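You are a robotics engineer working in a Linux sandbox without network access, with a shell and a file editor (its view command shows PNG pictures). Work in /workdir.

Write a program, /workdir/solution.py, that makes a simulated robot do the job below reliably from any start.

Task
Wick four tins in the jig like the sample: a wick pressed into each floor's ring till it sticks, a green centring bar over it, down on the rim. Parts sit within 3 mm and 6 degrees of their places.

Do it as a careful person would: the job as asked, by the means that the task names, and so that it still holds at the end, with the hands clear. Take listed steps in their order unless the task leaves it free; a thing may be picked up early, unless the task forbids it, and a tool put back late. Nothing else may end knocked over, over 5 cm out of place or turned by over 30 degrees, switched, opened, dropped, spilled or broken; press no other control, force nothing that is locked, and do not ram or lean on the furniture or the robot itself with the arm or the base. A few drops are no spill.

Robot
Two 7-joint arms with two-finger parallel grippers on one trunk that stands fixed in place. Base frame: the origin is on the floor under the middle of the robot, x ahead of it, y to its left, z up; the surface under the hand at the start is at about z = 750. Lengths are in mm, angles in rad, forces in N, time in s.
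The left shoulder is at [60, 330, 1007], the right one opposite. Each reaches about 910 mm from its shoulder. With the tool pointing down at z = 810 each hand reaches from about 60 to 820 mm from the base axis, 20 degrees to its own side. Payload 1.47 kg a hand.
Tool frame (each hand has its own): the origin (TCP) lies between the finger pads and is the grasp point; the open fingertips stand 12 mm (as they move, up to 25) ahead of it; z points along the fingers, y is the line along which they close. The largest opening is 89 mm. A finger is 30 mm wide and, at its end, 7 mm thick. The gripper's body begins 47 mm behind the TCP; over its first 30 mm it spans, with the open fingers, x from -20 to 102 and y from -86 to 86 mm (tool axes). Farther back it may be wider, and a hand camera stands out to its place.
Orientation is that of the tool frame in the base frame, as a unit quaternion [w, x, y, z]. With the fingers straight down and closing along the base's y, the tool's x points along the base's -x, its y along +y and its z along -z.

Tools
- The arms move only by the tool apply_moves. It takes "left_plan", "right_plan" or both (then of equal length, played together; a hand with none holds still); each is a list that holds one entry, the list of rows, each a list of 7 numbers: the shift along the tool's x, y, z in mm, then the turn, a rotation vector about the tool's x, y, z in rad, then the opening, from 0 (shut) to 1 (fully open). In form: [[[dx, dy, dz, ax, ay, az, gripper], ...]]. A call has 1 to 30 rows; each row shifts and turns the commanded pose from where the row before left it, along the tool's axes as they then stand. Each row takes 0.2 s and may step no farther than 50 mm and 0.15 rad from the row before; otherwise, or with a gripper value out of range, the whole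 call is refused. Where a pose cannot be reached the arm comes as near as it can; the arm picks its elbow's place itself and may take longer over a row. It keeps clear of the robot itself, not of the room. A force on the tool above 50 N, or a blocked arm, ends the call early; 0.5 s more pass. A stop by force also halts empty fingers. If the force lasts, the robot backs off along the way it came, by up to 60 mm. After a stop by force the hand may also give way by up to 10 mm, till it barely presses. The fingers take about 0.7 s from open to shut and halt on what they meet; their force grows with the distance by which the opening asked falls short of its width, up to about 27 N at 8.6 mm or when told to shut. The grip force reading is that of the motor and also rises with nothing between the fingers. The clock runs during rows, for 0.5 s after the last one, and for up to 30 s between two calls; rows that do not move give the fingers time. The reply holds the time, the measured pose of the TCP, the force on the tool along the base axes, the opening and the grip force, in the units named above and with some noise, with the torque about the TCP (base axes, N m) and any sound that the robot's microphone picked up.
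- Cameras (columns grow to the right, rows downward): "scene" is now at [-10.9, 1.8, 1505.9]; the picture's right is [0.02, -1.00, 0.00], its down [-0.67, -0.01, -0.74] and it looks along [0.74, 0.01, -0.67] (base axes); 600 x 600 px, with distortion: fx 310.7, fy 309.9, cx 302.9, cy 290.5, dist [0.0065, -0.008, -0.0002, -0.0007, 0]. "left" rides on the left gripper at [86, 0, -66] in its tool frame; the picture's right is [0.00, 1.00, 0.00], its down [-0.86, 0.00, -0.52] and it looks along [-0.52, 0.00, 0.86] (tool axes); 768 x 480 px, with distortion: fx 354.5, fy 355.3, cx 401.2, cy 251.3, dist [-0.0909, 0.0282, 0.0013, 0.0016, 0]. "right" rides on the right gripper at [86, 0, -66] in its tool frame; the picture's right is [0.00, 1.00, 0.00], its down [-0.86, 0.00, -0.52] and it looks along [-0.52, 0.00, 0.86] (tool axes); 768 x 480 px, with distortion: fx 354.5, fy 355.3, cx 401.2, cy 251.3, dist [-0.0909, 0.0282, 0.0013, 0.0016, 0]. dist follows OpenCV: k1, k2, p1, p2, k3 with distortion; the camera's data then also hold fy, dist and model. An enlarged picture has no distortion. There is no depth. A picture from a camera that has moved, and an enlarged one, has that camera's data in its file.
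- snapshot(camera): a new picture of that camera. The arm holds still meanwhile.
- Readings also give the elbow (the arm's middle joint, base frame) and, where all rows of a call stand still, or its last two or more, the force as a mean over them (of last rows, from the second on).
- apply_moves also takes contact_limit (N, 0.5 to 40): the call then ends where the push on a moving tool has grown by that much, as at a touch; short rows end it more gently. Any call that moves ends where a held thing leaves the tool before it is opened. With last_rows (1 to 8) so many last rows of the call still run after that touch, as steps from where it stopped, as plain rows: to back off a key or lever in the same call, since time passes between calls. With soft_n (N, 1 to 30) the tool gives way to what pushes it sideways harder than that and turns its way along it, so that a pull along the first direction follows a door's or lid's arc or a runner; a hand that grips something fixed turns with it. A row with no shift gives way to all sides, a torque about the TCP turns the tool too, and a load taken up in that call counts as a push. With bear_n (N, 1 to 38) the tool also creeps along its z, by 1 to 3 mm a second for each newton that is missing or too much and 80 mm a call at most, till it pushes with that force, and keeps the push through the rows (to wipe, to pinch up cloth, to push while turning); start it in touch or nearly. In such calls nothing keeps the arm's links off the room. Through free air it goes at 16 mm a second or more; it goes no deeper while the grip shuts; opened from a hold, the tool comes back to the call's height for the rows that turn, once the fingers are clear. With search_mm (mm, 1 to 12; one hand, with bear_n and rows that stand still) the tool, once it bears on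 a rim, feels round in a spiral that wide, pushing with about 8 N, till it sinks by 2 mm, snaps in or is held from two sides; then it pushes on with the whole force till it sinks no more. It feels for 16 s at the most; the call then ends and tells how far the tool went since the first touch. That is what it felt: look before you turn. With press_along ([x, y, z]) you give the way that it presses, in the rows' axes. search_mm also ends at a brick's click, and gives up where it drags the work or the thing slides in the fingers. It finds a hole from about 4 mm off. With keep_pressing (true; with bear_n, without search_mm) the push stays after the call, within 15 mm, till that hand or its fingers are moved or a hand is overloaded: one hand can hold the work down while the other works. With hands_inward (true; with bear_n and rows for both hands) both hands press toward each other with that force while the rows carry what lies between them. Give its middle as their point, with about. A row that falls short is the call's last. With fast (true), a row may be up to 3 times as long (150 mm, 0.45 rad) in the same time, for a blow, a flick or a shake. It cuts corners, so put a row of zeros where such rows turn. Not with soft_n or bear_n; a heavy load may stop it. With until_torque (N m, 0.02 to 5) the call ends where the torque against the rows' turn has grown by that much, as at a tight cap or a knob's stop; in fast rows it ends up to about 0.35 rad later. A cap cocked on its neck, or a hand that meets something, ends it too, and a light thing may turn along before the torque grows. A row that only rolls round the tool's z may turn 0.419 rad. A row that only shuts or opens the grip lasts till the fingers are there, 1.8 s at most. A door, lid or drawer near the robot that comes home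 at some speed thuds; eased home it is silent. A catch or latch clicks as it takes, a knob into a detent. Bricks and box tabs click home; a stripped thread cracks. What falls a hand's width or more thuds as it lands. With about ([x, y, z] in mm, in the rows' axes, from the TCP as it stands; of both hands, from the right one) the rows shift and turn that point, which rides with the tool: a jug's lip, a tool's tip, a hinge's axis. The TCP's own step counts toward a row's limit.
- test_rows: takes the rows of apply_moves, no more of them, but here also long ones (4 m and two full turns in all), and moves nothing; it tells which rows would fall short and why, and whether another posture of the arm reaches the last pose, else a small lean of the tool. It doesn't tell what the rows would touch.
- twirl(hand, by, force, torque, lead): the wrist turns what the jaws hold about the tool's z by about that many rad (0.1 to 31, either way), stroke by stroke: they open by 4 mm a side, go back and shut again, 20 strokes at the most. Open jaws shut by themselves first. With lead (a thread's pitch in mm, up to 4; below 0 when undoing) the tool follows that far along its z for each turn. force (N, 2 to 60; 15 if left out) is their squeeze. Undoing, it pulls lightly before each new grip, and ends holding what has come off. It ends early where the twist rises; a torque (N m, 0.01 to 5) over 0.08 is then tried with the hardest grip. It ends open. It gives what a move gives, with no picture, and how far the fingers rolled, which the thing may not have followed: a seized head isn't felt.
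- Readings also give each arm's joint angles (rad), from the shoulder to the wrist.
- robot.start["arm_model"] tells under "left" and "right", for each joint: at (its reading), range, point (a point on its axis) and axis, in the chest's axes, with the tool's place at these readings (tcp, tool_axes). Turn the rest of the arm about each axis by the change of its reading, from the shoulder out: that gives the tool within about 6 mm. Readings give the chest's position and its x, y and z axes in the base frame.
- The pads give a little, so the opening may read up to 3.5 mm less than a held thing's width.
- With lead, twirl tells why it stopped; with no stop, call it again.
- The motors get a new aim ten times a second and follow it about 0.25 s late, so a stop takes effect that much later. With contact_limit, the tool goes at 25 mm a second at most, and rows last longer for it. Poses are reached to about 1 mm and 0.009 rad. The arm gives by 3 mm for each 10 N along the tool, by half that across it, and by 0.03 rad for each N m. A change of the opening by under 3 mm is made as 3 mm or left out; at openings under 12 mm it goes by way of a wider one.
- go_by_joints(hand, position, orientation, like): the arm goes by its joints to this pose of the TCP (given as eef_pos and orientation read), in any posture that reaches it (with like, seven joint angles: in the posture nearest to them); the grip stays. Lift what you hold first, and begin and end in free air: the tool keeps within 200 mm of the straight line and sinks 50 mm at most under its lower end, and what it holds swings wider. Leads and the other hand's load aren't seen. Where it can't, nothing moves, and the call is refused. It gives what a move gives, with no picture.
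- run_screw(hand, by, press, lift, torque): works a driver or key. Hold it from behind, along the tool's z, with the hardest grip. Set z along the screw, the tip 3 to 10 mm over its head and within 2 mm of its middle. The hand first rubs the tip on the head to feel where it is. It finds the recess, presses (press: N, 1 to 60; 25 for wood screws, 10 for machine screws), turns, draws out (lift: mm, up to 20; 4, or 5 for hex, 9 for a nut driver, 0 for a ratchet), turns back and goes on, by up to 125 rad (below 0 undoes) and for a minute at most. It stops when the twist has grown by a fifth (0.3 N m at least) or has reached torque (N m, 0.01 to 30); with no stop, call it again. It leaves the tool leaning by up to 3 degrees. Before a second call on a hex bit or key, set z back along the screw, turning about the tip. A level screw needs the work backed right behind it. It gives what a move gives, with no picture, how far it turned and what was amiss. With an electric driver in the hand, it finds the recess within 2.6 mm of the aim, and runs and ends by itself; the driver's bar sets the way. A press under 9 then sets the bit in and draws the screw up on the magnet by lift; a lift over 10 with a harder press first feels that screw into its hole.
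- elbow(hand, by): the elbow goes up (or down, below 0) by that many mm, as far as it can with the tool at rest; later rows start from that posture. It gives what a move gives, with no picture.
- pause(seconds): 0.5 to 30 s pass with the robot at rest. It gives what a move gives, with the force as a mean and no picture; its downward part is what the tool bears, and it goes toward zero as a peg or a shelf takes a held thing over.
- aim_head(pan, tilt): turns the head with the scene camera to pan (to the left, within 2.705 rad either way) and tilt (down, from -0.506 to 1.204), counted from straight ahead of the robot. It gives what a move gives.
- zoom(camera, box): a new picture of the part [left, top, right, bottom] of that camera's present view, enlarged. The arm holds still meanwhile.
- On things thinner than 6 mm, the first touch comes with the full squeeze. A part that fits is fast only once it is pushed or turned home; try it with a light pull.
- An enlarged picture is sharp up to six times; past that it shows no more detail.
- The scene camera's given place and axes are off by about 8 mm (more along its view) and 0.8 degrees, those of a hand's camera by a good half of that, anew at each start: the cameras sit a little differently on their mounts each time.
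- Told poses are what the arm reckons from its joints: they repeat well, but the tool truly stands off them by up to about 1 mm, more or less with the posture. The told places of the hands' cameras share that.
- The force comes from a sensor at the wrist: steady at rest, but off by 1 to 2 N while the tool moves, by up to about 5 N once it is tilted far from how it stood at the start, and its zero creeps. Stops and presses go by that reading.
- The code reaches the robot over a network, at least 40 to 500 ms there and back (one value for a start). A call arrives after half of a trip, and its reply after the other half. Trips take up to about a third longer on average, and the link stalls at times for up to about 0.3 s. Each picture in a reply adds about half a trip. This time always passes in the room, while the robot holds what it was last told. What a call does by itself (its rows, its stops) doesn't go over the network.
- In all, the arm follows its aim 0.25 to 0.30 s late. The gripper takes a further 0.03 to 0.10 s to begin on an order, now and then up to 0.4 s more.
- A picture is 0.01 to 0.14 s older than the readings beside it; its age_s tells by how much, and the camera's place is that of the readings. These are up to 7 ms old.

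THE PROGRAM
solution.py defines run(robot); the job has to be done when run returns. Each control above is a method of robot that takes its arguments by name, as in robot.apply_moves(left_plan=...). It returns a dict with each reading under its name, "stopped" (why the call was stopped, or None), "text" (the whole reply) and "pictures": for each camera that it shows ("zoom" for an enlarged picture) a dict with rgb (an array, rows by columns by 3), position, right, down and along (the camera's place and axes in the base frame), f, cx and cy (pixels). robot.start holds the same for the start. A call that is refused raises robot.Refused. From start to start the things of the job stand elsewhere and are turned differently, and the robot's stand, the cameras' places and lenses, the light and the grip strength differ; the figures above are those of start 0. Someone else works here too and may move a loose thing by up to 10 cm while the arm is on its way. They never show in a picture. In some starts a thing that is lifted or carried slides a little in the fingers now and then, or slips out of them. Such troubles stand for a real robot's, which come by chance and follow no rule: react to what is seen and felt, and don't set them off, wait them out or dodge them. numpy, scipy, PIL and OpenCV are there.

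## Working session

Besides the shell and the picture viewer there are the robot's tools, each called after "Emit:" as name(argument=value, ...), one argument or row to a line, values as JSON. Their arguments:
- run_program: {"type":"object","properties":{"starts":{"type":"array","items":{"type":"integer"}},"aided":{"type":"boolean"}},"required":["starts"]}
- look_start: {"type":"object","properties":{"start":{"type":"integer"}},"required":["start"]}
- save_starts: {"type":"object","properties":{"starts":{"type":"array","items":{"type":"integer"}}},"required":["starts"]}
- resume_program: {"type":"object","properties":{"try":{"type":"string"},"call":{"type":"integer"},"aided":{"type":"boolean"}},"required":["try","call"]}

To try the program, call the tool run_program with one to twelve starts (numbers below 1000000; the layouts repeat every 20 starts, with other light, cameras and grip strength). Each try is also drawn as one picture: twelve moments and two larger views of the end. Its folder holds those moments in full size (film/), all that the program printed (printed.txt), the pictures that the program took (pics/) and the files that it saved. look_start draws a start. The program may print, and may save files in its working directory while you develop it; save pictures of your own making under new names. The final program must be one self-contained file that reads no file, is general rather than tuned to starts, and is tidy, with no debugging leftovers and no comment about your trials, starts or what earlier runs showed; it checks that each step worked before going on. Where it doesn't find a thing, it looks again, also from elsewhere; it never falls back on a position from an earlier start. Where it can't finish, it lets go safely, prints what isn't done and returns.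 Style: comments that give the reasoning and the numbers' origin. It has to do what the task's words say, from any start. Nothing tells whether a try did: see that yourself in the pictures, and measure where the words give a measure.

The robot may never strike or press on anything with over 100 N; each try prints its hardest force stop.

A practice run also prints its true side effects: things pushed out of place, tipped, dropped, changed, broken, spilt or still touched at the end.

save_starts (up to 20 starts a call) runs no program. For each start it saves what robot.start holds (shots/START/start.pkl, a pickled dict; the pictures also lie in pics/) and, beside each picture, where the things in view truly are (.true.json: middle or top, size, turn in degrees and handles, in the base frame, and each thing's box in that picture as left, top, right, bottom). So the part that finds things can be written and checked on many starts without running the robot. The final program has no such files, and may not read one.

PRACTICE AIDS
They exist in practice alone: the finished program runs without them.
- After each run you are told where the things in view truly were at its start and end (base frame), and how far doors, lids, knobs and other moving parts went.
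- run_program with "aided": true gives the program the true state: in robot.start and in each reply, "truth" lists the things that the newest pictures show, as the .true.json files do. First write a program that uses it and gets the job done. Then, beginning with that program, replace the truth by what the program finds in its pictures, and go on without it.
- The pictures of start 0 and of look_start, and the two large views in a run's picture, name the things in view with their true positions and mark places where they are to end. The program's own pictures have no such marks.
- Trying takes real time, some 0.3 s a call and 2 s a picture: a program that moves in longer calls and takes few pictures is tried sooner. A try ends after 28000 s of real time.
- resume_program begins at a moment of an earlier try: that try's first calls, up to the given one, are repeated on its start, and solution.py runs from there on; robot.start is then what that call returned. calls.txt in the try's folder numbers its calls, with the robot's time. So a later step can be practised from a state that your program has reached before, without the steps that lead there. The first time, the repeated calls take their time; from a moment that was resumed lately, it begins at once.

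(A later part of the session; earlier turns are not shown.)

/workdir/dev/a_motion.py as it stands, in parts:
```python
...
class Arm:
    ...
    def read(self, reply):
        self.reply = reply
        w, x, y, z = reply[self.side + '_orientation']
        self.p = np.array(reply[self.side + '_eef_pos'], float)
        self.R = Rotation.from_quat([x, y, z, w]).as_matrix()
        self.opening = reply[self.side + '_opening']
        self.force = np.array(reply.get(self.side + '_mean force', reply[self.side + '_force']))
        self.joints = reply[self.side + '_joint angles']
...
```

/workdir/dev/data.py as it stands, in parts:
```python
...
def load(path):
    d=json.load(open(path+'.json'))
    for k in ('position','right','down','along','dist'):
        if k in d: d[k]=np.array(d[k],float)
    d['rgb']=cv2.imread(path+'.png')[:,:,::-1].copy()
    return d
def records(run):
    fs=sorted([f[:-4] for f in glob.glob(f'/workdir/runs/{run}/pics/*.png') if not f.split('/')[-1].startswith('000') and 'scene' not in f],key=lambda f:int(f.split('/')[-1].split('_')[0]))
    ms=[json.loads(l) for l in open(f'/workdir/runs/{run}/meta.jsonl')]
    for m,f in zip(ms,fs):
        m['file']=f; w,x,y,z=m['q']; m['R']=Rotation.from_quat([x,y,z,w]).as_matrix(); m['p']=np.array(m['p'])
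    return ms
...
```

View /workdir/pics/a.png

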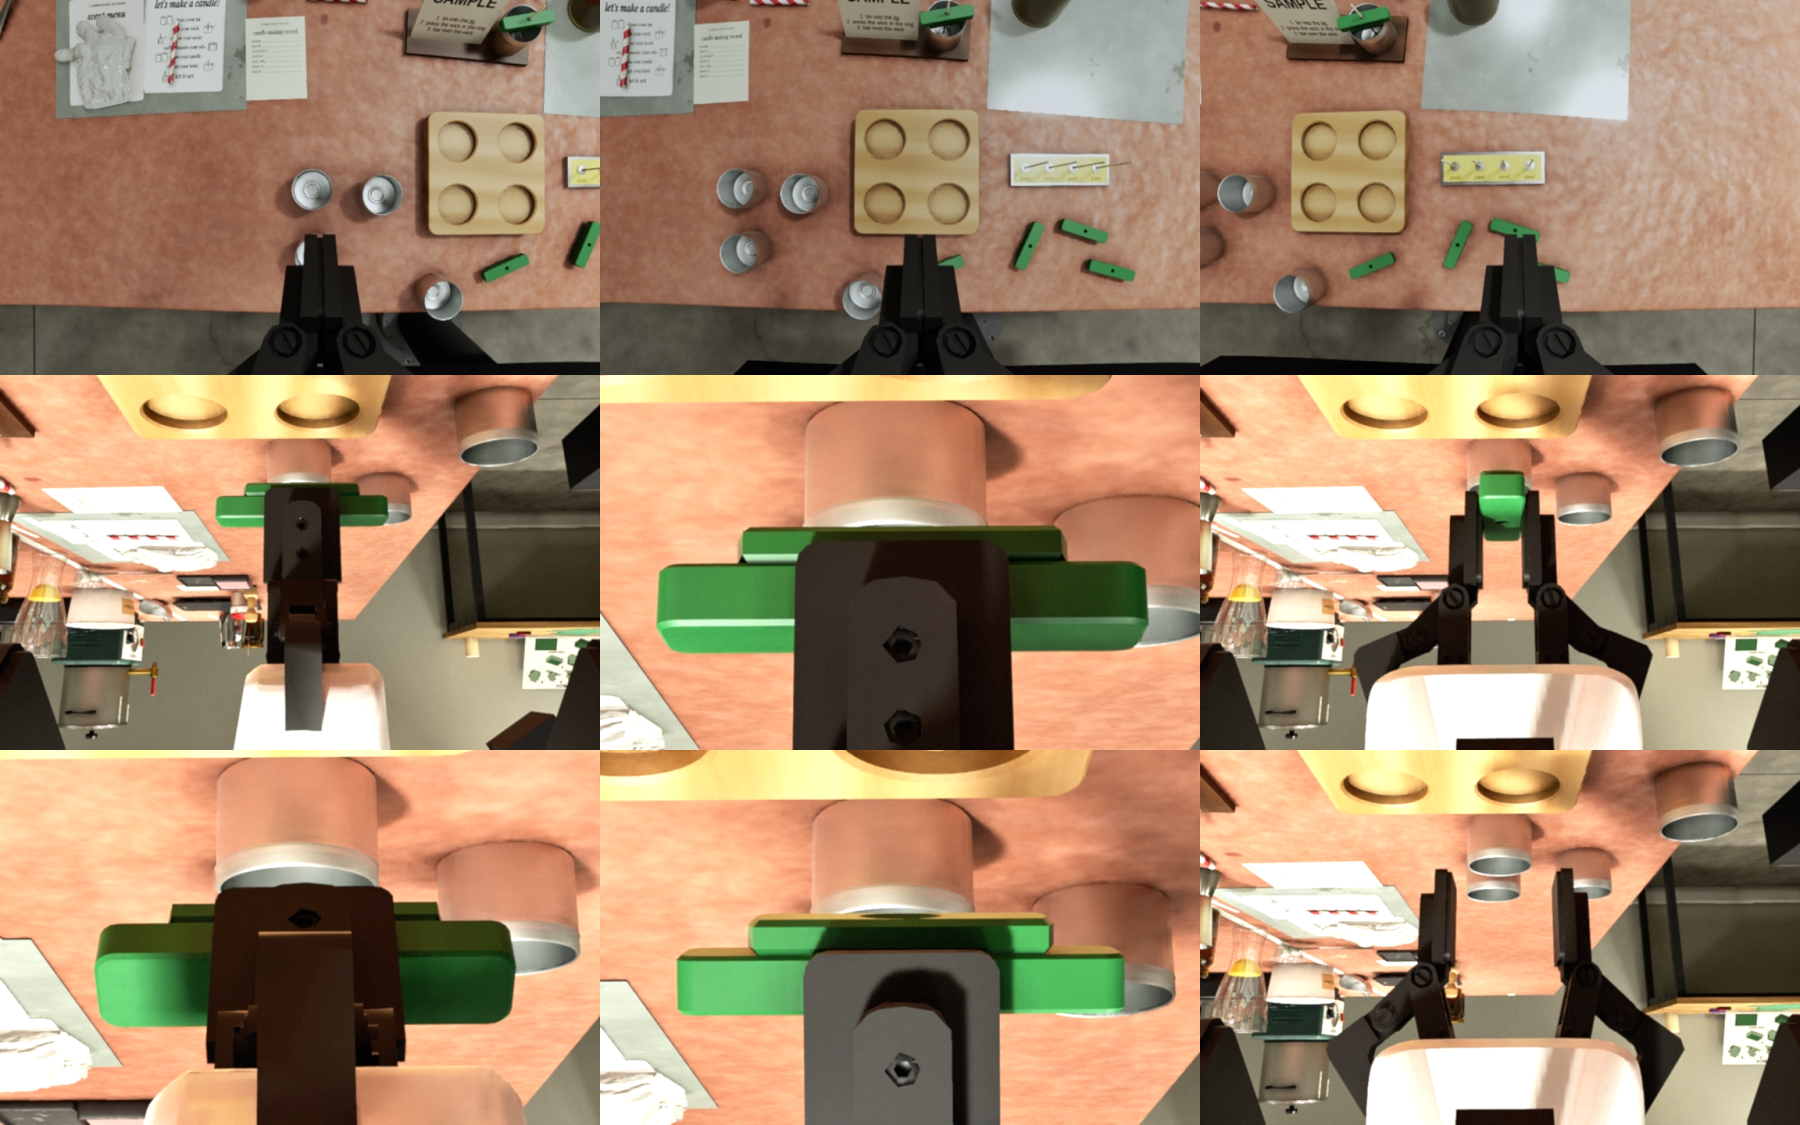

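```bash
mkdir -p /workdir/src; cd /workdir/src
cat > p1_head.py <<'E'
"""Wick four candle tins: tins into the jig, a wick stuck in each ring, a bar over each wick.

The left arm does the work, since it reaches all four pockets; the right arm only brings over
what lies out of the left's reach. Everything is found with the hand cameras. Lengths are in mm
and angles in rad, in the base frame unless said otherwise.
"""
from collections import namedtuple
from itertools import combinations, product

import cv2
import numpy as np
from scipy import ndimage
from scipy.optimize import minimize
from scipy.signal import fftconvolve
from scipy.spatial.transform import Rotation

# Sizes of the parts, as measured in pictures. Heights count from each part's own foot.
TABLE = 750.                                # first guess; the jig's top then gives the real level
JIG_HALF, JIG_TOP, POCKET_FLOOR = 92.5, 22., 12.
POCKET_PITCH, BORE, MOUTH, CHAMFER = 95., 30., 31.9, 2.6
TIN_RADIUS, RIM_RADIUS, TIN_HEIGHT, TIN_FLOOR = 29., 28.5, 42., 3.
WICK_LENGTH, TAB_RADIUS, TAB_TOP, PLATE_TOP = 76., 7.4, 1.5, 8.
BAR_HALF, BAR_SIDE, BAR_TOP = 38., 9., 16.
BOSS_HALF, BOSS = 25.5, 6.                  # the step under the bar that drops inside the rim

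# grip: height of the TCP over the foot; width: opening on the part; jaws: opening to come in with.
Kind = namedtuple('Kind', 'name grip width jaws radius height')
TIN = Kind('tin', 46., 58., 1., TIN_RADIUS, TIN_HEIGHT)
WICK = Kind('wick', 62., 2.4, .25, 8., WICK_LENGTH)    # fingers stay over the rim, tab in view
BAR = Kind('bar', 32., 18., .5, BAR_SIDE, BAR_TOP)     # fingertips end just above the boss

X, Y, UP = np.eye(3)
CAMERA = np.array([86., 0., -66.])          # in the tool frame
STRAIGHT_DOWN = -.54                        # the lean at which the hand camera looks straight down


class Mishap(Exception):
    """A step did not go as planned: look again, then try again."""


# ---------------------------------------------------------------------------------- geometry

def rot(v):
    return Rotation.from_rotvec(v).as_matrix()


def rotvec(R):
    return Rotation.from_matrix(R).as_rotvec()


def unit(v):
    return v / np.maximum(np.linalg.norm(v, axis=-1, keepdims=True), 1e-9)


def wrap(angle, period=2 * np.pi):
    return (angle + period / 2) % period - period / 2


def heading(angle):
    return np.array([np.cos(angle), np.sin(angle), 0.])


def at(p, z):
    return np.array([p[0], p[1], z], float)


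def apart(a, b):
    """Distance in plan."""
    return np.hypot(a[0] - b[0], a[1] - b[1])


def swing_onto(a, b):
    """The least rotation that takes the unit vector a to b."""
    axis = np.cross(a, b)
    return rot(unit(axis) * np.arctan2(np.linalg.norm(axis), a @ b))


def attitude(yaw, lean=0.):
    """Tool axes. At yaw 0 the camera is on the robot's side; a positive lean dips that side."""
    return rot(yaw * UP) @ np.diag([-1., 1., -1.]) @ rot(-lean * Y)


def yaw_and_lean(R):
    yaw = np.arctan2(-R[0, 1], R[1, 1])
    return yaw, np.arctan2(R[:, 2] @ heading(yaw), -R[2, 2])


class Pose:
    """A frame. A part's lies in the middle of its foot, with z its axis and x along a bar."""

    def __init__(self, p, R=np.eye(3)):
        self.p, self.R = np.asarray(p, float), R

    def __call__(self, points):
        return self.p + np.asarray(points) @ self.R.T

    def __mul__(self, other):
        return Pose(self(other.p), self.R @ other.R)

    def inverse(self):
        return Pose(-self.R.T @ self.p, self.R.T)

    def moved(self, shift, turn=(0., 0., 0.), pivot=None):
        pivot, Q = self.p if pivot is None else pivot, rot(turn)
        return Pose(pivot + Q @ (self.p - pivot) + shift, Q @ self.R)

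    @property
    def yaw(self):
        return np.arctan2(self.R[1, 0], self.R[0, 0])

    @property
    def tilt(self):
        return np.arccos(np.clip(self.R[2, 2], -1, 1))


def finger_boxes(opening):
    """Corners of three boxes per finger in the tool frame. The tips advance as the jaws shut."""
    tip, w = np.interp(opening, [0, 18, 58, 75, 89], [24.5, 25.4, 21.5, 17.5, 12.5]), opening / 2
    spans = [((-15, 15), (w, w + 7.5), (tip - 22, tip)),
             ((-15, 15), (w, w + 15), (tip - 48, tip - 20)),
             ((-20, 20), (w - 4, w + 32), (-60, tip - 42))]
    return [np.array(list(product(*span))) * [1, side, 1] for span in spans for side in (1, -1)]


def hull_points(kind):
    """Points round a part, in its own frame."""
    ring = np.array([heading(a) for a in np.arange(12) * np.pi / 6])
    if kind is TIN:
        return np.concatenate([TIN_RADIUS * ring + z * UP for z in (0, TIN_HEIGHT)] + [[0 * UP]])
    if kind is WICK:
        return np.concatenate([kind.radius * ring, np.linspace(0, WICK_LENGTH, 8)[:, None] * UP])
    sides = (-BAR_SIDE, BAR_SIDE)
    return np.array([*product(np.linspace(-BAR_HALF, BAR_HALF, 7), sides, (BOSS, BAR_TOP)),
                     *product(np.linspace(-BOSS_HALF, BOSS_HALF, 5), sides, [0])])


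E
cat > p3_view.py <<'E'
# ------------------------------------------------------------------------- measuring by edges

# Colours are handled as logarithms, so that a step across an edge does not depend on the light:
# brightness, red over blue (table and wood against metal), green over the other two.
LIGHT, WARM, LIME = np.eye(3)
ANY = np.full(3, np.nan)                    # an edge of whatever colours

Edges = namedtuple('Edges', 'points out along cue')     # cue: what rises outward across the edge


class View:
    """A hand camera's picture. `fix` corrects the camera's seat: shift and turn, in tool axes."""

    def __init__(self, picture, tool, opening, fix):
        self.told, self.tool = picture, tool
        smooth = cv2.GaussianBlur(picture['rgb'].astype(np.float32), (0, 0), .7)
        r, g, b = np.log(smooth + 12).transpose(2, 0, 1)        # 12 keeps the darks' grain small
        self.colour = np.dstack([(r + g + b) / 3, r - b, 2 * g - r - b])
        self.clear = np.zeros(r.shape, np.uint8)
        self.clear[2:-2, 2:-2] = 1
        self.correct(fix)
        margin = 1. if np.any(fix) else 5.
        for box in finger_boxes(opening):
            self.hide(tool(box + margin * np.sign(box - box.mean(0))))

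    def correct(self, fix):
        told, R = self.told, self.tool.R
        self.origin = np.asarray(told['position']) + R @ fix[:3]
        self.axes = np.array([told['right'], told['down'], told['along']]) @ rot(R @ fix[3:]).T

    def hide(self, points):
        """Leaves out of account what the hull of these points covers."""
        corners = np.clip(self.project(points), -1e4, 1e4).astype(np.int32)
        cv2.fillConvexPoly(self.clear, cv2.convexHull(corners), 0)

    def project(self, points):
        told = self.told
        q = (points - self.origin) @ self.axes.T
        depth = np.maximum(q[..., 2], 1.)
        x, y = q[..., 0] / depth, q[..., 1] / depth
        if told.get('dist') is not None:
            k1, k2, p1, p2, k3 = told['dist']
            r2 = np.minimum(x * x + y * y, 2.5)         # the lens model ends with the picture
            k = 1 + r2 * (k1 + r2 * (k2 + r2 * k3))
            x, y = (x * k + 2 * p1 * x * y + p2 * (r2 + 2 * x * x),
                    y * k + p1 * (r2 + 2 * y * y) + 2 * p2 * x * y)
        return np.stack([told['f'] * x + told['cx'], told.get('fy', told['f']) * y + told['cy']], -1)

    def pixels(self, uv):
        """Colours at a 2-D array of picture positions, and whether each is in sight."""
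        uv = uv.astype(np.float32)
        return (cv2.remap(self.colour, uv, None, cv2.INTER_LINEAR, borderMode=cv2.BORDER_REPLICATE),
                cv2.remap(self.clear, uv, None, cv2.INTER_NEAREST) > 0)

    def sample(self, points):
        return self.pixels(self.project(points))

    def pixel_size(self, points):
        return np.mean((points - self.origin) @ self.axes[2]) / self.told['f']


def circle(centre, radius, cue, n=60):
    out = np.array([heading(a) for a in np.arange(n) * 2 * np.pi / n])
    return Edges(centre + radius * out, out, np.cross(UP, out), np.tile(cue, (n, 1)))


def straight(middle, out, along, spots, cue):
    return Edges(middle + np.outer(spots, along), *(np.tile(v, (len(spots), 1)) for v in (out, along, cue)))


def join(parts):
    return Edges(*(np.concatenate(column) for column in zip(*parts)))


def only(edges, mask):
    return Edges(*(column[mask] for column in edges))


def facing(edges, eye):
    """Per edge point, the slope by which the eye lies outward of it."""
    sight = eye - edges.points
    return np.sum(sight * edges.out, 1) / np.maximum(sight[:, 2], 1.)


# Each outline gives a part's visible edges in its own frame, for an eye in that frame.

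def pocket_centres():
    return np.array([[x, y, 0.] for x, y in product((1, -1), repeat=2)]) * POCKET_PITCH / 2


def jig_outline(eye, mouths=True):
    """The jig's frame is in the middle of its top. Only edges that face away are crisp."""
    parts = []
    for k, centre in enumerate(pocket_centres()):
        out, along = heading(k * np.pi / 2), heading((k + 1) * np.pi / 2)
        side = straight(out * JIG_HALF, out, along, np.linspace(-72, 72, 24), -LIME)
        bore, mouth = circle(centre - CHAMFER * UP, BORE, LIGHT, 48), circle(centre, MOUTH, LIGHT, 48)
        parts += [only(side, facing(side, eye) < 0), only(bore, facing(bore, eye) < .7),
                  only(mouth, (facing(mouth, eye) < .3) & mouths)]
    return join(parts)


def tin_outline(eye):
    return circle(TIN_HEIGHT * UP, RIM_RADIUS, WARM, 90)


def tab_outline(eye):
    """The near side is left out: there the tab's thickness shows as a second edge."""
    tab = circle(TAB_TOP * UP, TAB_RADIUS, ANY)
    return only(tab, tab.out @ unit(at(eye, 0)) < .4)


def bar_outline(eye):
    """The beam's silhouette, clear of its round corners and of the boss."""
    middle = (BAR_TOP + BOSS) / 2 * UP
    half = np.array([BAR_HALF, BAR_SIDE, (BAR_TOP - BOSS) / 2])
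    parts = []
    for (i, j), (s, t) in product(combinations(range(3), 2), product((1, -1), repeat=2)):
        k = 3 - i - j
        a, b, along = s * np.eye(3)[i], t * np.eye(3)[j], np.eye(3)[k]
        centre = middle + (half[i] - .3) * a + (half[j] - .3) * b       # .3 for the chamfer
        if k < 2 and ((eye - centre) @ a > 0) != ((eye - centre) @ b > 0):
            spots = np.linspace(4 - half[k], half[k] - 4, (30, 12)[k])
            spots = spots[np.abs(spots) > BOSS_HALF + 2] if k == 0 and t < 0 else spots
            parts.append(straight(centre, a + b, along, spots, -LIME))
    return join(parts)


OUTLINES = {TIN: tin_outline, WICK: tab_outline, BAR: bar_outline}


def find_edges(view, pose, edges, reach):
    """Seeks the strongest colour step within `reach` mm across each edge point."""
    points = pose(edges.points)
    uv = view.project(points)
    tangent = unit(view.project(pose(edges.points + .1 * edges.along)) - uv)
    normal = np.stack([tangent[:, 1], -tangent[:, 0]], 1)
    normal *= np.sign(np.sum(normal * (view.project(pose(edges.points + .1 * edges.out)) - uv), 1))[:, None]
    size = view.pixel_size(points)
    n = int(np.clip(reach / size, 2, 80)) + 3
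    offsets = np.arange(-2 * n, 2 * n + 1) / 2
    spots = uv[:, None] + offsets[:, None] * normal[:, None]
    clear = view.pixels(spots)[1]
    profile = np.mean([view.pixels(spots + k * tangent[:, None])[0] for k in (-1.5, 0, 1.5)], 0)
    slope = 2 * ndimage.gaussian_filter1d(profile, 1.6, axis=1, order=1)
    rise = np.einsum('ijk,ik->ij', slope, edges.cue)
    rise = np.where(np.isnan(rise), np.linalg.norm(slope, axis=2), rise)
    rise *= ndimage.minimum_filter1d(clear, 5, axis=1)
    peak = rise * (rise >= ndimage.maximum_filter1d(rise, 3, axis=1)) * (np.abs(offsets) <= n - 2)
    best = np.clip(np.argmax(peak * (1 - .5 * (offsets / n) ** 2), 1), 1, len(offsets) - 2)
    rows = np.arange(len(points))
    a, b, c = (rise[rows, best + k] for k in (-1, 0, 1))
    shift = offsets[best] + np.clip(.25 * (a - c) / np.minimum(a - 2 * b + c, -1e-9), -.5, .5)
    seen = clear[:, 2 * n]
    weight = np.clip(peak[rows, best] / .04 - .25, 0, 1) * seen     # grain stays under 0.01 a pixel
    return uv + shift[:, None] * normal, normal * size, weight, seen


def fit(views, outline, place, spread, reaches):
    """Moves place(x) till the outline lies on the pictures' edges, seeking in ever narrower bands.

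    `spread` says how far each unknown may be expected to be from zero. Gives x and the share of
    the outline in sight that found an edge.
    """
    spread = np.asarray(spread, float)
    x = np.zeros(len(spread))
    for reach in reaches:
        pose = place(x)
        edges = [outline(pose.inverse()(view.origin)) for view in views]
        found = [find_edges(view, pose, e, reach) for view, e in zip(views, edges)]
        weight, seen = (np.concatenate([f[k] for f in found]) for k in (2, 3))

        def gaps(x):
            pose = place(x)
            return np.concatenate([np.sum((view.project(pose(e.points)) - f[0]) * f[1], 1)
                                   for view, e, f in zip(views, edges, found)])

        scale = max(reach / 5, .15)
        for widen in (3, 2, 1, 1, 1, 1):        # Gauss-Newton, false edges weighed down by degrees
            gap = gaps(x)
            J = np.stack([(gaps(x + d) - gap) * 1e3 for d in np.diag(spread * 1e-3)], 1)
            w = weight / (1 + (gap / (scale * widen)) ** 2) / (4 * scale) ** 2
            x = x - spread * np.linalg.solve(J.T @ (J * w[:, None]) + np.eye(len(x)),
                                             J.T @ (w * gap) + x / spread)
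    tolerance = max(.35, 1.2 * np.mean([np.linalg.norm(f[1][0]) for f in found]))
    return x, np.sum(weight * (np.abs(gaps(x)) < tolerance)) / max(seen.sum(), .4 * len(seen))


def fit_flat(views, outline, pose, reaches=(5., 2.5, 1.)):
    """Fits a thing that stands level at a known height."""
    def place(x):
        return pose.moved(at(x, 0), x[2] * UP)
    x, support = fit(views, outline, place, [5, 5, .1], reaches)
    return place(x), support


def fit_free(views, outline, pose, reaches=(5., 2.5, 1.)):
    def place(x):
        return pose.moved(x[:3], x[3:])
    x, support = fit(views, outline, place, [5, 5, 5, .15, .15, .15], reaches)
    return place(x), support


def calibrate(views, jig):
    """Fits the jig and the camera's seat together, to views taken with the hand turned all round.

    The seat is off by some 5 mm and half a degree. The faint mouths of the pockets join in only
    at the end, lest they be taken for the bores next to them.
    """
    fix = np.zeros(6)
    for mouths, reaches in ((False, (12., 8., 5., 3.)), (True, (1.5, 1., .7))):
        def place(x):
            for view in views:
                view.correct(fix + x[4:])
            return jig.moved(x[:3], x[3] * UP)
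        x, support = fit(views, lambda eye: jig_outline(eye, mouths), place,
                         [10, 10, 3, .05, 5, 5, 5, .01, .01, .01], reaches)
        jig, fix = place(x), fix + x[4:]
    return jig, fix, support


E
cat > p4_find.py <<'E'
# ---------------------------------------------------------------------------- finding things

class Plan:
    """Resamples pictures onto a level grid, on which a part has its true size and shape."""

    def __init__(self, views, low, high, step=1.5):
        self.views, self.step = views, step
        self.grid = np.dstack(np.meshgrid(*(np.arange(low[k], high[k], step) for k in (0, 1)), [0.],
                                          indexing='ij')).reshape(len(np.arange(low[0], high[0], step)), -1, 3)

    def layers(self, z):
        return [view.sample(self.grid + z * UP) for view in self.views]

    def offsets(self, radius):
        n = int(radius / self.step)
        return np.meshgrid(*[np.arange(-n, n + 1) * self.step] * 2, indexing='ij')

    def mean(self, maps, kernel):
        """The kernel's weighted mean at each cell, over the (values, in sight) maps of all views."""
        kernel = kernel / np.abs(kernel).sum()
        total = fftconvolve(sum(values * clear for values, clear in maps), kernel, 'same').real
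        seen = fftconvolve(sum(1. * clear for _, clear in maps), np.abs(kernel), 'same')
        return total / np.maximum(seen, .7)

    def band(self, maps, inner, outer):
        r = np.hypot(*self.offsets(outer))
        return self.mean(maps, 1. * ((r >= inner) & (r <= outer)))

    def roundness(self, layers, radius, blur=1.5):
        """How well the edges round each cell run along a circle of this radius, from -1 to 1."""
        maps = []
        for colour, clear in layers:
            slope = cv2.Sobel(colour, cv2.CV_32F, 0, 1) + 1j * cv2.Sobel(colour, cv2.CV_32F, 1, 0)
            doubled = np.sum((slope / 8) ** 2, 2)       # squared, so that the step's sign drops out
            maps.append((doubled / (np.abs(doubled) + .03 ** 2), ndimage.binary_erosion(clear)))
        x, y = self.offsets(radius + 3 * blur)
        return self.mean(maps, np.exp(-.5 * ((np.hypot(x, y) - radius) / blur) ** 2 - 2j * np.arctan2(y, x)))

    def peaks(self, score, least, spacing, z, yaws=0.):
        """Poses at the score's peaks, best first."""
        score, yaws, found = score.copy(), yaws + 0 * score, []
        while score.max() > least and len(found) < 12:
            cell = np.unravel_index(np.argmax(score), score.shape)
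            found.append(Pose(self.grid[cell] + z * UP, rot(yaws[cell] * UP)))
            score[np.linalg.norm(self.grid - self.grid[cell], axis=2) < spacing] = -1
        return found


def channel(layers, cue):
    return [(colour @ cue, clear) for colour, clear in layers]


def find_jig(plan, table):
    """Four circles on a square."""
    z = table + JIG_TOP
    rings = plan.roundness(plan.layers(z), (BORE + MOUTH) / 2, 2.)
    yaws = np.radians(np.arange(-45, 45, 2))
    scores = np.array([np.min([ndimage.shift(rings, -(rot(yaw * UP) @ c)[:2] / plan.step, order=0)
                               for c in pocket_centres()], 0) for yaw in yaws])
    return plan.peaks(scores.max(0), .15, 150, z, yaws[scores.argmax(0)])


def find_tins(plan, foot):
    """Rims that are greyer inside than their surroundings, and not black like the dishes."""
    layers = plan.layers(foot + TIN_HEIGHT)
    grey, dark = (plan.band(channel(layers, cue), 33, 42) - plan.band(channel(layers, cue), 0, 24)
                  for cue in (WARM, LIGHT))
    return plan.peaks(plan.roundness(layers, RIM_RADIUS) * (grey > .15) * (dark < .8), .35, 45, foot)


def find_tabs(plan, foot):
    """Grey discs on the yellow plate, on the table or on wood."""
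    layers = plan.layers(foot + TAB_TOP)
    grey = plan.band(channel(layers, WARM), 9, 13) - plan.band(channel(layers, WARM), 2, 6)
    return plan.peaks(plan.roundness(layers, TAB_RADIUS, 1.) * np.clip(grey / .2, 0, 1), .25, 14, foot)


def greenness(colour):
    return np.clip((colour @ (LIME - WARM) - .25) / .3, 0, 1)


def find_bars(plan, foot):
    """Green rectangles of the bar's size with no green round them."""
    maps = [(greenness(colour), clear) for colour, clear in plan.layers(foot + BAR_TOP - 3)]
    x, y = plan.offsets(BAR_HALF + 14)
    yaws, scores = np.radians(np.arange(0, 180, 6)), []
    for yaw in yaws:
        outside = np.maximum(np.abs(x * np.cos(yaw) + y * np.sin(yaw)) - BAR_HALF,
                             np.abs(y * np.cos(yaw) - x * np.sin(yaw)) - BAR_SIDE)
        scores.append(plan.mean(maps, 1. * (outside < 0)) - plan.mean(maps, 1. * (np.abs(outside - 4) < 4)))
    return plan.peaks(np.max(scores, 0), .45, 25, foot, yaws[np.argmax(scores, 0)])


FINDERS = {TIN: find_tins, WICK: find_tabs, BAR: find_bars}


E
cd ..; cat > dev/h.py <<'E'
import os; os.chdir('/tmp')
for f in ('p1_head','p3_view','p4_find'): exec(open(f'/workdir/src/{f}.py').read())
exec(open('/workdir/dev/data.py').read())
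import time,pickle
np.set_printoptions(precision=2,suppress=True,linewidth=200)
def V(m,fix=np.zeros(6)): return View(load(m['file']),Pose(m['p'],m['R']),m['opening'],fix)
def shot(s):
    d=pickle.load(open(f'/workdir/shots/{s}/start.pkl','rb')); vs=[]; th={}
    for side in('left','right'):
        w,x,y,z=d[side+'_orientation']
        vs.append(View(d['pictures'][side],Pose(d[side+'_eef_pos'],Rotation.from_quat([x,y,z,w]).as_matrix()),88.8,np.zeros(6)))
    for f in glob.glob(f'/workdir/shots/{s}/pics/*.true.json'):
        for t in json.load(open(f))['things']: th[(t['name'],tuple(t.get('centre',())))]=t
    return vs,list(th.values())
NAMES={TIN:'candle tin',WICK:'tabbed wick',BAR:'centring bar'}
E
cat > dev/t4.py <<'E'
exec(open('/workdir/dev/h.py').read())
ms=records('028_start19'); vs=[V(m) for m in ms[:3]]
t=time.time(); plan=Plan(vs,(220,-420),(860,680)); print(plan.grid.shape,plan.grid[3,5])
_p=Plan.peaks
def pk(self,score,least,*a):
    f=_p(self,score,least*.6,*a); print([(tuple(p.p[:2].astype(int).tolist()),round(float(score[tuple(((p.p-self.grid[0,0])[:2]/self.step).round().astype(int))]),2)) for p in f]); return f
Plan.peaks=pk
find_jig(plan,750); find_tins(plan,750); find_tabs(plan,758); find_bars(plan,750); print(time.time()-t)
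for n,p,v in(('table',[420,520,750],0),('wood',[515,140,772],1),('green',[427,-119+10,766],1),('plate',[530,-46,758],2),('tin',[489,405,753],0)):
    print(n,vs[v].sample(np.array([[p]],float))[0])
E
python dev/t4.py
```

```text
(427, 734, 3) [ 224.5 -412.5    0. ]
[((515, 136), 0.68), ((728, 151), 0.14), ((325, 172), 0.13), ((344, -70), 0.12), ((520, -81), 0.12), ((751, 513), 0.11), ((343, 385), 0.1), ((623, 600), 0.1)]
[((395, 399), 0.92), ((490, 403), 0.91), ((482, 304), 0.87), ((334, 216), 0.79), ((736, 91), 0.41), ((644, 439), 0.22)]
[((524, -144), 0.64), ((524, -106), 0.64), ((523, -30), 0.63), ((524, -67), 0.61), ((415, -154), 0.58), ((353, -202), 0.56), ((370, -142), 0.54), ((434, -96), 0.52), ((362, -169), 0.47), ((793, 402), 0.46), ((799, 378), 0.46), ((425, -123), 0.44)]
[((425, -121), 0.94), ((362, -169), 0.88), ((370, 102), 0.79), ((404, -34), 0.79), ((370, -145), 0.58), ((418, -145), 0.55), ((355, -193), 0.51), ((361, 126), 0.47), ((433, -97), 0.45), ((428, -45), 0.44), ((379, 78), 0.43), ((380, -25), 0.39)]
2.02225923538208
table [[[ 4.74  0.59 -0.16]]]
wood [[[4.95 0.5  0.22]]]
green [[[ 4.68 -0.15  1.02]]]
plate [[[5.21 0.44 0.43]]]
tin [[[ 5.22 -0.03  0.04]]]
```

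```bash
cd /workdir; ls; ls src dev; cat src/p1_head.py
```

```text
dev
pics
runs
shots
solution.py
src
start0
dev:
a_base.py
a_job.py
a_motion.py
b_vision.py
data.py
e1.py
e2.py
e3.py
e4.py
e5.py
h.py
layouts.py
lib0.py
sheet.py
t1.py
t2.py
t3.py
t4.py
util.py

src:
p1_head.py
p3_view.py
p4_find.py
"""Wick four candle tins: tins into the jig, a wick stuck in each ring, a bar over each wick.

The left arm does the work, since it reaches all four pockets; the right arm only brings over
what lies out of the left's reach. Everything is found with the hand cameras. Lengths are in mm
and angles in rad, in the base frame unless said otherwise.
"""
from collections import namedtuple
from itertools import combinations, product

import cv2
import numpy as np
from scipy import ndimage
from scipy.optimize import minimize
from scipy.signal import fftconvolve
from scipy.spatial.transform import Rotation

# Sizes of the parts, as measured in pictures. Heights count from each part's own foot.
TABLE = 750.                                # first guess; the jig's top then gives the real level
JIG_HALF, JIG_TOP, POCKET_FLOOR = 92.5, 22., 12.
POCKET_PITCH, BORE, MOUTH, CHAMFER = 95., 30., 31.9, 2.6
TIN_RADIUS, RIM_RADIUS, TIN_HEIGHT, TIN_FLOOR = 29., 28.5, 42., 3.
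WICK_LENGTH, TAB_RADIUS, TAB_TOP, PLATE_TOP = 76., 7.4, 1.5, 8.
BAR_HALF, BAR_SIDE, BAR_TOP = 38., 9., 16.
BOSS_HALF, BOSS = 25.5, 6.                  # the step under the bar that drops inside the rim

# grip: height of the TCP over the foot; width: opening on the part; jaws: opening to come in with.
Kind = namedtuple('Kind', 'name grip width jaws radius height')
TIN = Kind('tin', 46., 58., 1., TIN_RADIUS, TIN_HEIGHT)
WICK = Kind('wick', 62., 2.4, .25, 8., WICK_LENGTH)    # fingers stay over the rim, tab in view
BAR = Kind('bar', 32., 18., .5, BAR_SIDE, BAR_TOP)     # fingertips end just above the boss

X, Y, UP = np.eye(3)
CAMERA = np.array([86., 0., -66.])          # in the tool frame
STRAIGHT_DOWN = -.54                        # the lean at which the hand camera looks straight down


class Mishap(Exception):
    """A step did not go as planned: look again, then try again."""


# ---------------------------------------------------------------------------------- geometry

def rot(v):
    return Rotation.from_rotvec(v).as_matrix()


def rotvec(R):
    return Rotation.from_matrix(R).as_rotvec()


def unit(v):
    return v / np.maximum(np.linalg.norm(v, axis=-1, keepdims=True), 1e-9)


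def wrap(angle, period=2 * np.pi):
    return (angle + period / 2) % period - period / 2


def heading(angle):
    return np.array([np.cos(angle), np.sin(angle), 0.])


def at(p, z):
    return np.array([p[0], p[1], z], float)


def apart(a, b):
    """Distance in plan."""
    return np.hypot(a[0] - b[0], a[1] - b[1])


def swing_onto(a, b):
    """The least rotation that takes the unit vector a to b."""
    axis = np.cross(a, b)
    return rot(unit(axis) * np.arctan2(np.linalg.norm(axis), a @ b))


def attitude(yaw, lean=0.):
    """Tool axes. At yaw 0 the camera is on the robot's side; a positive lean dips that side."""
    return rot(yaw * UP) @ np.diag([-1., 1., -1.]) @ rot(-lean * Y)


def yaw_and_lean(R):
    yaw = np.arctan2(-R[0, 1], R[1, 1])
    return yaw, np.arctan2(R[:, 2] @ heading(yaw), -R[2, 2])


class Pose:
    """A frame. A part's lies in the middle of its foot, with z its axis and x along a bar."""

    def __init__(self, p, R=np.eye(3)):
        self.p, self.R = np.asarray(p, float), R

    def __call__(self, points):
        return self.p + np.asarray(points) @ self.R.T

    def __mul__(self, other):
        return Pose(self(other.p), self.R @ other.R)

    def inverse(self):
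        return Pose(-self.R.T @ self.p, self.R.T)

    def moved(self, shift, turn=(0., 0., 0.), pivot=None):
        pivot, Q = self.p if pivot is None else pivot, rot(turn)
        return Pose(pivot + Q @ (self.p - pivot) + shift, Q @ self.R)

    @property
    def yaw(self):
        return np.arctan2(self.R[1, 0], self.R[0, 0])

    @property
    def tilt(self):
        return np.arccos(np.clip(self.R[2, 2], -1, 1))


def finger_boxes(opening):
    """Corners of three boxes per finger in the tool frame. The tips advance as the jaws shut."""
    tip, w = np.interp(opening, [0, 18, 58, 75, 89], [24.5, 25.4, 21.5, 17.5, 12.5]), opening / 2
    spans = [((-15, 15), (w, w + 7.5), (tip - 22, tip)),
             ((-15, 15), (w, w + 15), (tip - 48, tip - 20)),
             ((-20, 20), (w - 4, w + 32), (-60, tip - 42))]
    return [np.array(list(product(*span))) * [1, side, 1] for span in spans for side in (1, -1)]


def hull_points(kind):
    """Points round a part, in its own frame."""
    ring = np.array([heading(a) for a in np.arange(12) * np.pi / 6])
    if kind is TIN:
        return np.concatenate([TIN_RADIUS * ring + z * UP for z in (0, TIN_HEIGHT)] + [[0 * UP]])
    if kind is WICK:
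        return np.concatenate([kind.radius * ring, np.linspace(0, WICK_LENGTH, 8)[:, None] * UP])
    sides = (-BAR_SIDE, BAR_SIDE)
    return np.array([*product(np.linspace(-BAR_HALF, BAR_HALF, 7), sides, (BOSS, BAR_TOP)),
                     *product(np.linspace(-BOSS_HALF, BOSS_HALF, 5), sides, [0])])
```

```bash
cd /workdir; cat src/p3_view.py
```

```text
# ------------------------------------------------------------------------- measuring by edges

# Colours are handled as logarithms, so that a step across an edge does not depend on the light:
# brightness, red over blue (table and wood against metal), green over the other two.
LIGHT, WARM, LIME = np.eye(3)
ANY = np.full(3, np.nan)                    # an edge of whatever colours

Edges = namedtuple('Edges', 'points out along cue')     # cue: what rises outward across the edge


class View:
    """A hand camera's picture. `fix` corrects the camera's seat: shift and turn, in tool axes."""

    def __init__(self, picture, tool, opening, fix):
        self.told, self.tool = picture, tool
        smooth = cv2.GaussianBlur(picture['rgb'].astype(np.float32), (0, 0), .7)
        r, g, b = np.log(smooth + 12).transpose(2, 0, 1)        # 12 keeps the darks' grain small
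        self.colour = np.dstack([(r + g + b) / 3, r - b, 2 * g - r - b])
        self.clear = np.zeros(r.shape, np.uint8)
        self.clear[2:-2, 2:-2] = 1
        self.correct(fix)
        margin = 1. if np.any(fix) else 5.
        for box in finger_boxes(opening):
            self.hide(tool(box + margin * np.sign(box - box.mean(0))))

    def correct(self, fix):
        told, R = self.told, self.tool.R
        self.origin = np.asarray(told['position']) + R @ fix[:3]
        self.axes = np.array([told['right'], told['down'], told['along']]) @ rot(R @ fix[3:]).T

    def hide(self, points):
        """Leaves out of account what the hull of these points covers."""
        corners = np.clip(self.project(points), -1e4, 1e4).astype(np.int32)
        cv2.fillConvexPoly(self.clear, cv2.convexHull(corners), 0)

    def project(self, points):
        told = self.told
        q = (points - self.origin) @ self.axes.T
        depth = np.maximum(q[..., 2], 1.)
        x, y = q[..., 0] / depth, q[..., 1] / depth
        if told.get('dist') is not None:
            k1, k2, p1, p2, k3 = told['dist']
            r2 = np.minimum(x * x + y * y, 2.5)         # the lens model ends with the picture
            k = 1 + r2 * (k1 + r2 * (k2 + r2 * k3))
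            x, y = (x * k + 2 * p1 * x * y + p2 * (r2 + 2 * x * x),
                    y * k + p1 * (r2 + 2 * y * y) + 2 * p2 * x * y)
        return np.stack([told['f'] * x + told['cx'], told.get('fy', told['f']) * y + told['cy']], -1)

    def pixels(self, uv):
        """Colours at a 2-D array of picture positions, and whether each is in sight."""
        uv = uv.astype(np.float32)
        return (cv2.remap(self.colour, uv, None, cv2.INTER_LINEAR, borderMode=cv2.BORDER_REPLICATE),
                cv2.remap(self.clear, uv, None, cv2.INTER_NEAREST) > 0)

    def sample(self, points):
        return self.pixels(self.project(points))

    def pixel_size(self, points):
        return np.mean((points - self.origin) @ self.axes[2]) / self.told['f']


def circle(centre, radius, cue, n=60):
    out = np.array([heading(a) for a in np.arange(n) * 2 * np.pi / n])
    return Edges(centre + radius * out, out, np.cross(UP, out), np.tile(cue, (n, 1)))


def straight(middle, out, along, spots, cue):
    return Edges(middle + np.outer(spots, along), *(np.tile(v, (len(spots), 1)) for v in (out, along, cue)))


def join(parts):
    return Edges(*(np.concatenate(column) for column in zip(*parts)))


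def only(edges, mask):
    return Edges(*(column[mask] for column in edges))


def facing(edges, eye):
    """Per edge point, the slope by which the eye lies outward of it."""
    sight = eye - edges.points
    return np.sum(sight * edges.out, 1) / np.maximum(sight[:, 2], 1.)


# Each outline gives a part's visible edges in its own frame, for an eye in that frame.

def pocket_centres():
    return np.array([[x, y, 0.] for x, y in product((1, -1), repeat=2)]) * POCKET_PITCH / 2


def jig_outline(eye, mouths=True):
    """The jig's frame is in the middle of its top. Only edges that face away are crisp."""
    parts = []
    for k, centre in enumerate(pocket_centres()):
        out, along = heading(k * np.pi / 2), heading((k + 1) * np.pi / 2)
        side = straight(out * JIG_HALF, out, along, np.linspace(-72, 72, 24), -LIME)
        bore, mouth = circle(centre - CHAMFER * UP, BORE, LIGHT, 48), circle(centre, MOUTH, LIGHT, 48)
        parts += [only(side, facing(side, eye) < 0), only(bore, facing(bore, eye) < .7),
                  only(mouth, (facing(mouth, eye) < .3) & mouths)]
    return join(parts)


def tin_outline(eye):
    return circle(TIN_HEIGHT * UP, RIM_RADIUS, WARM, 90)


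def tab_outline(eye):
    """The near side is left out: there the tab's thickness shows as a second edge."""
    tab = circle(TAB_TOP * UP, TAB_RADIUS, ANY)
    return only(tab, tab.out @ unit(at(eye, 0)) < .4)


def bar_outline(eye):
    """The beam's silhouette, clear of its round corners and of the boss."""
    middle = (BAR_TOP + BOSS) / 2 * UP
    half = np.array([BAR_HALF, BAR_SIDE, (BAR_TOP - BOSS) / 2])
    parts = []
    for (i, j), (s, t) in product(combinations(range(3), 2), product((1, -1), repeat=2)):
        k = 3 - i - j
        a, b, along = s * np.eye(3)[i], t * np.eye(3)[j], np.eye(3)[k]
        centre = middle + (half[i] - .3) * a + (half[j] - .3) * b       # .3 for the chamfer
        if k < 2 and ((eye - centre) @ a > 0) != ((eye - centre) @ b > 0):
            spots = np.linspace(4 - half[k], half[k] - 4, (30, 12)[k])
            spots = spots[np.abs(spots) > BOSS_HALF + 2] if k == 0 and t < 0 else spots
            parts.append(straight(centre, a + b, along, spots, -LIME))
    return join(parts)


OUTLINES = {TIN: tin_outline, WICK: tab_outline, BAR: bar_outline}


def find_edges(view, pose, edges, reach):
    """Seeks the strongest colour step within `reach` mm across each edge point."""
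    points = pose(edges.points)
    uv = view.project(points)
    tangent = unit(view.project(pose(edges.points + .1 * edges.along)) - uv)
    normal = np.stack([tangent[:, 1], -tangent[:, 0]], 1)
    normal *= np.sign(np.sum(normal * (view.project(pose(edges.points + .1 * edges.out)) - uv), 1))[:, None]
    size = view.pixel_size(points)
    n = int(np.clip(reach / size, 2, 80)) + 3
    offsets = np.arange(-2 * n, 2 * n + 1) / 2
    spots = uv[:, None] + offsets[:, None] * normal[:, None]
    clear = view.pixels(spots)[1]
    profile = np.mean([view.pixels(spots + k * tangent[:, None])[0] for k in (-1.5, 0, 1.5)], 0)
    slope = 2 * ndimage.gaussian_filter1d(profile, 1.6, axis=1, order=1)
    rise = np.einsum('ijk,ik->ij', slope, edges.cue)
    rise = np.where(np.isnan(rise), np.linalg.norm(slope, axis=2), rise)
    rise *= ndimage.minimum_filter1d(clear, 5, axis=1)
    peak = rise * (rise >= ndimage.maximum_filter1d(rise, 3, axis=1)) * (np.abs(offsets) <= n - 2)
    best = np.clip(np.argmax(peak * (1 - .5 * (offsets / n) ** 2), 1), 1, len(offsets) - 2)
    rows = np.arange(len(points))
    a, b, c = (rise[rows, best + k] for k in (-1, 0, 1))
    shift = offsets[best] + np.clip(.25 * (a - c) / np.minimum(a - 2 * b + c, -1e-9), -.5, .5)
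    seen = clear[:, 2 * n]
    weight = np.clip(peak[rows, best] / .04 - .25, 0, 1) * seen     # grain stays under 0.01 a pixel
    return uv + shift[:, None] * normal, normal * size, weight, seen


def fit(views, outline, place, spread, reaches):
    """Moves place(x) till the outline lies on the pictures' edges, seeking in ever narrower bands.

    `spread` says how far each unknown may be expected to be from zero. Gives x and the share of
    the outline in sight that found an edge.
    """
    spread = np.asarray(spread, float)
    x = np.zeros(len(spread))
    for reach in reaches:
        pose = place(x)
        edges = [outline(pose.inverse()(view.origin)) for view in views]
        found = [find_edges(view, pose, e, reach) for view, e in zip(views, edges)]
        weight, seen = (np.concatenate([f[k] for f in found]) for k in (2, 3))

        def gaps(x):
            pose = place(x)
            return np.concatenate([np.sum((view.project(pose(e.points)) - f[0]) * f[1], 1)
                                   for view, e, f in zip(views, edges, found)])

        scale = max(reach / 5, .15)
        for widen in (3, 2, 1, 1, 1, 1):        # Gauss-Newton, false edges weighed down by degrees
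            gap = gaps(x)
            J = np.stack([(gaps(x + d) - gap) * 1e3 for d in np.diag(spread * 1e-3)], 1)
            w = weight / (1 + (gap / (scale * widen)) ** 2) / (4 * scale) ** 2
            x = x - spread * np.linalg.solve(J.T @ (J * w[:, None]) + np.eye(len(x)),
                                             J.T @ (w * gap) + x / spread)
    tolerance = max(.35, 1.2 * np.mean([np.linalg.norm(f[1][0]) for f in found]))
    return x, np.sum(weight * (np.abs(gaps(x)) < tolerance)) / max(seen.sum(), .4 * len(seen))


def fit_flat(views, outline, pose, reaches=(5., 2.5, 1.)):
    """Fits a thing that stands level at a known height."""
    def place(x):
        return pose.moved(at(x, 0), x[2] * UP)
    x, support = fit(views, outline, place, [5, 5, .1], reaches)
    return place(x), support


def fit_free(views, outline, pose, reaches=(5., 2.5, 1.)):
    def place(x):
        return pose.moved(x[:3], x[3:])
    x, support = fit(views, outline, place, [5, 5, 5, .15, .15, .15], reaches)
    return place(x), support


def calibrate(views, jig):
    """Fits the jig and the camera's seat together, to views taken with the hand turned all round.

    The seat is off by some 5 mm and half a degree. The faint mouths of the pockets join in only
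    at the end, lest they be taken for the bores next to them.
    """
    fix = np.zeros(6)
    for mouths, reaches in ((False, (12., 8., 5., 3.)), (True, (1.5, 1., .7))):
        def place(x):
            for view in views:
                view.correct(fix + x[4:])
            return jig.moved(x[:3], x[3] * UP)
        x, support = fit(views, lambda eye: jig_outline(eye, mouths), place,
                         [10, 10, 3, .05, 5, 5, 5, .01, .01, .01], reaches)
        jig, fix = place(x), fix + x[4:]
    return jig, fix, support
```

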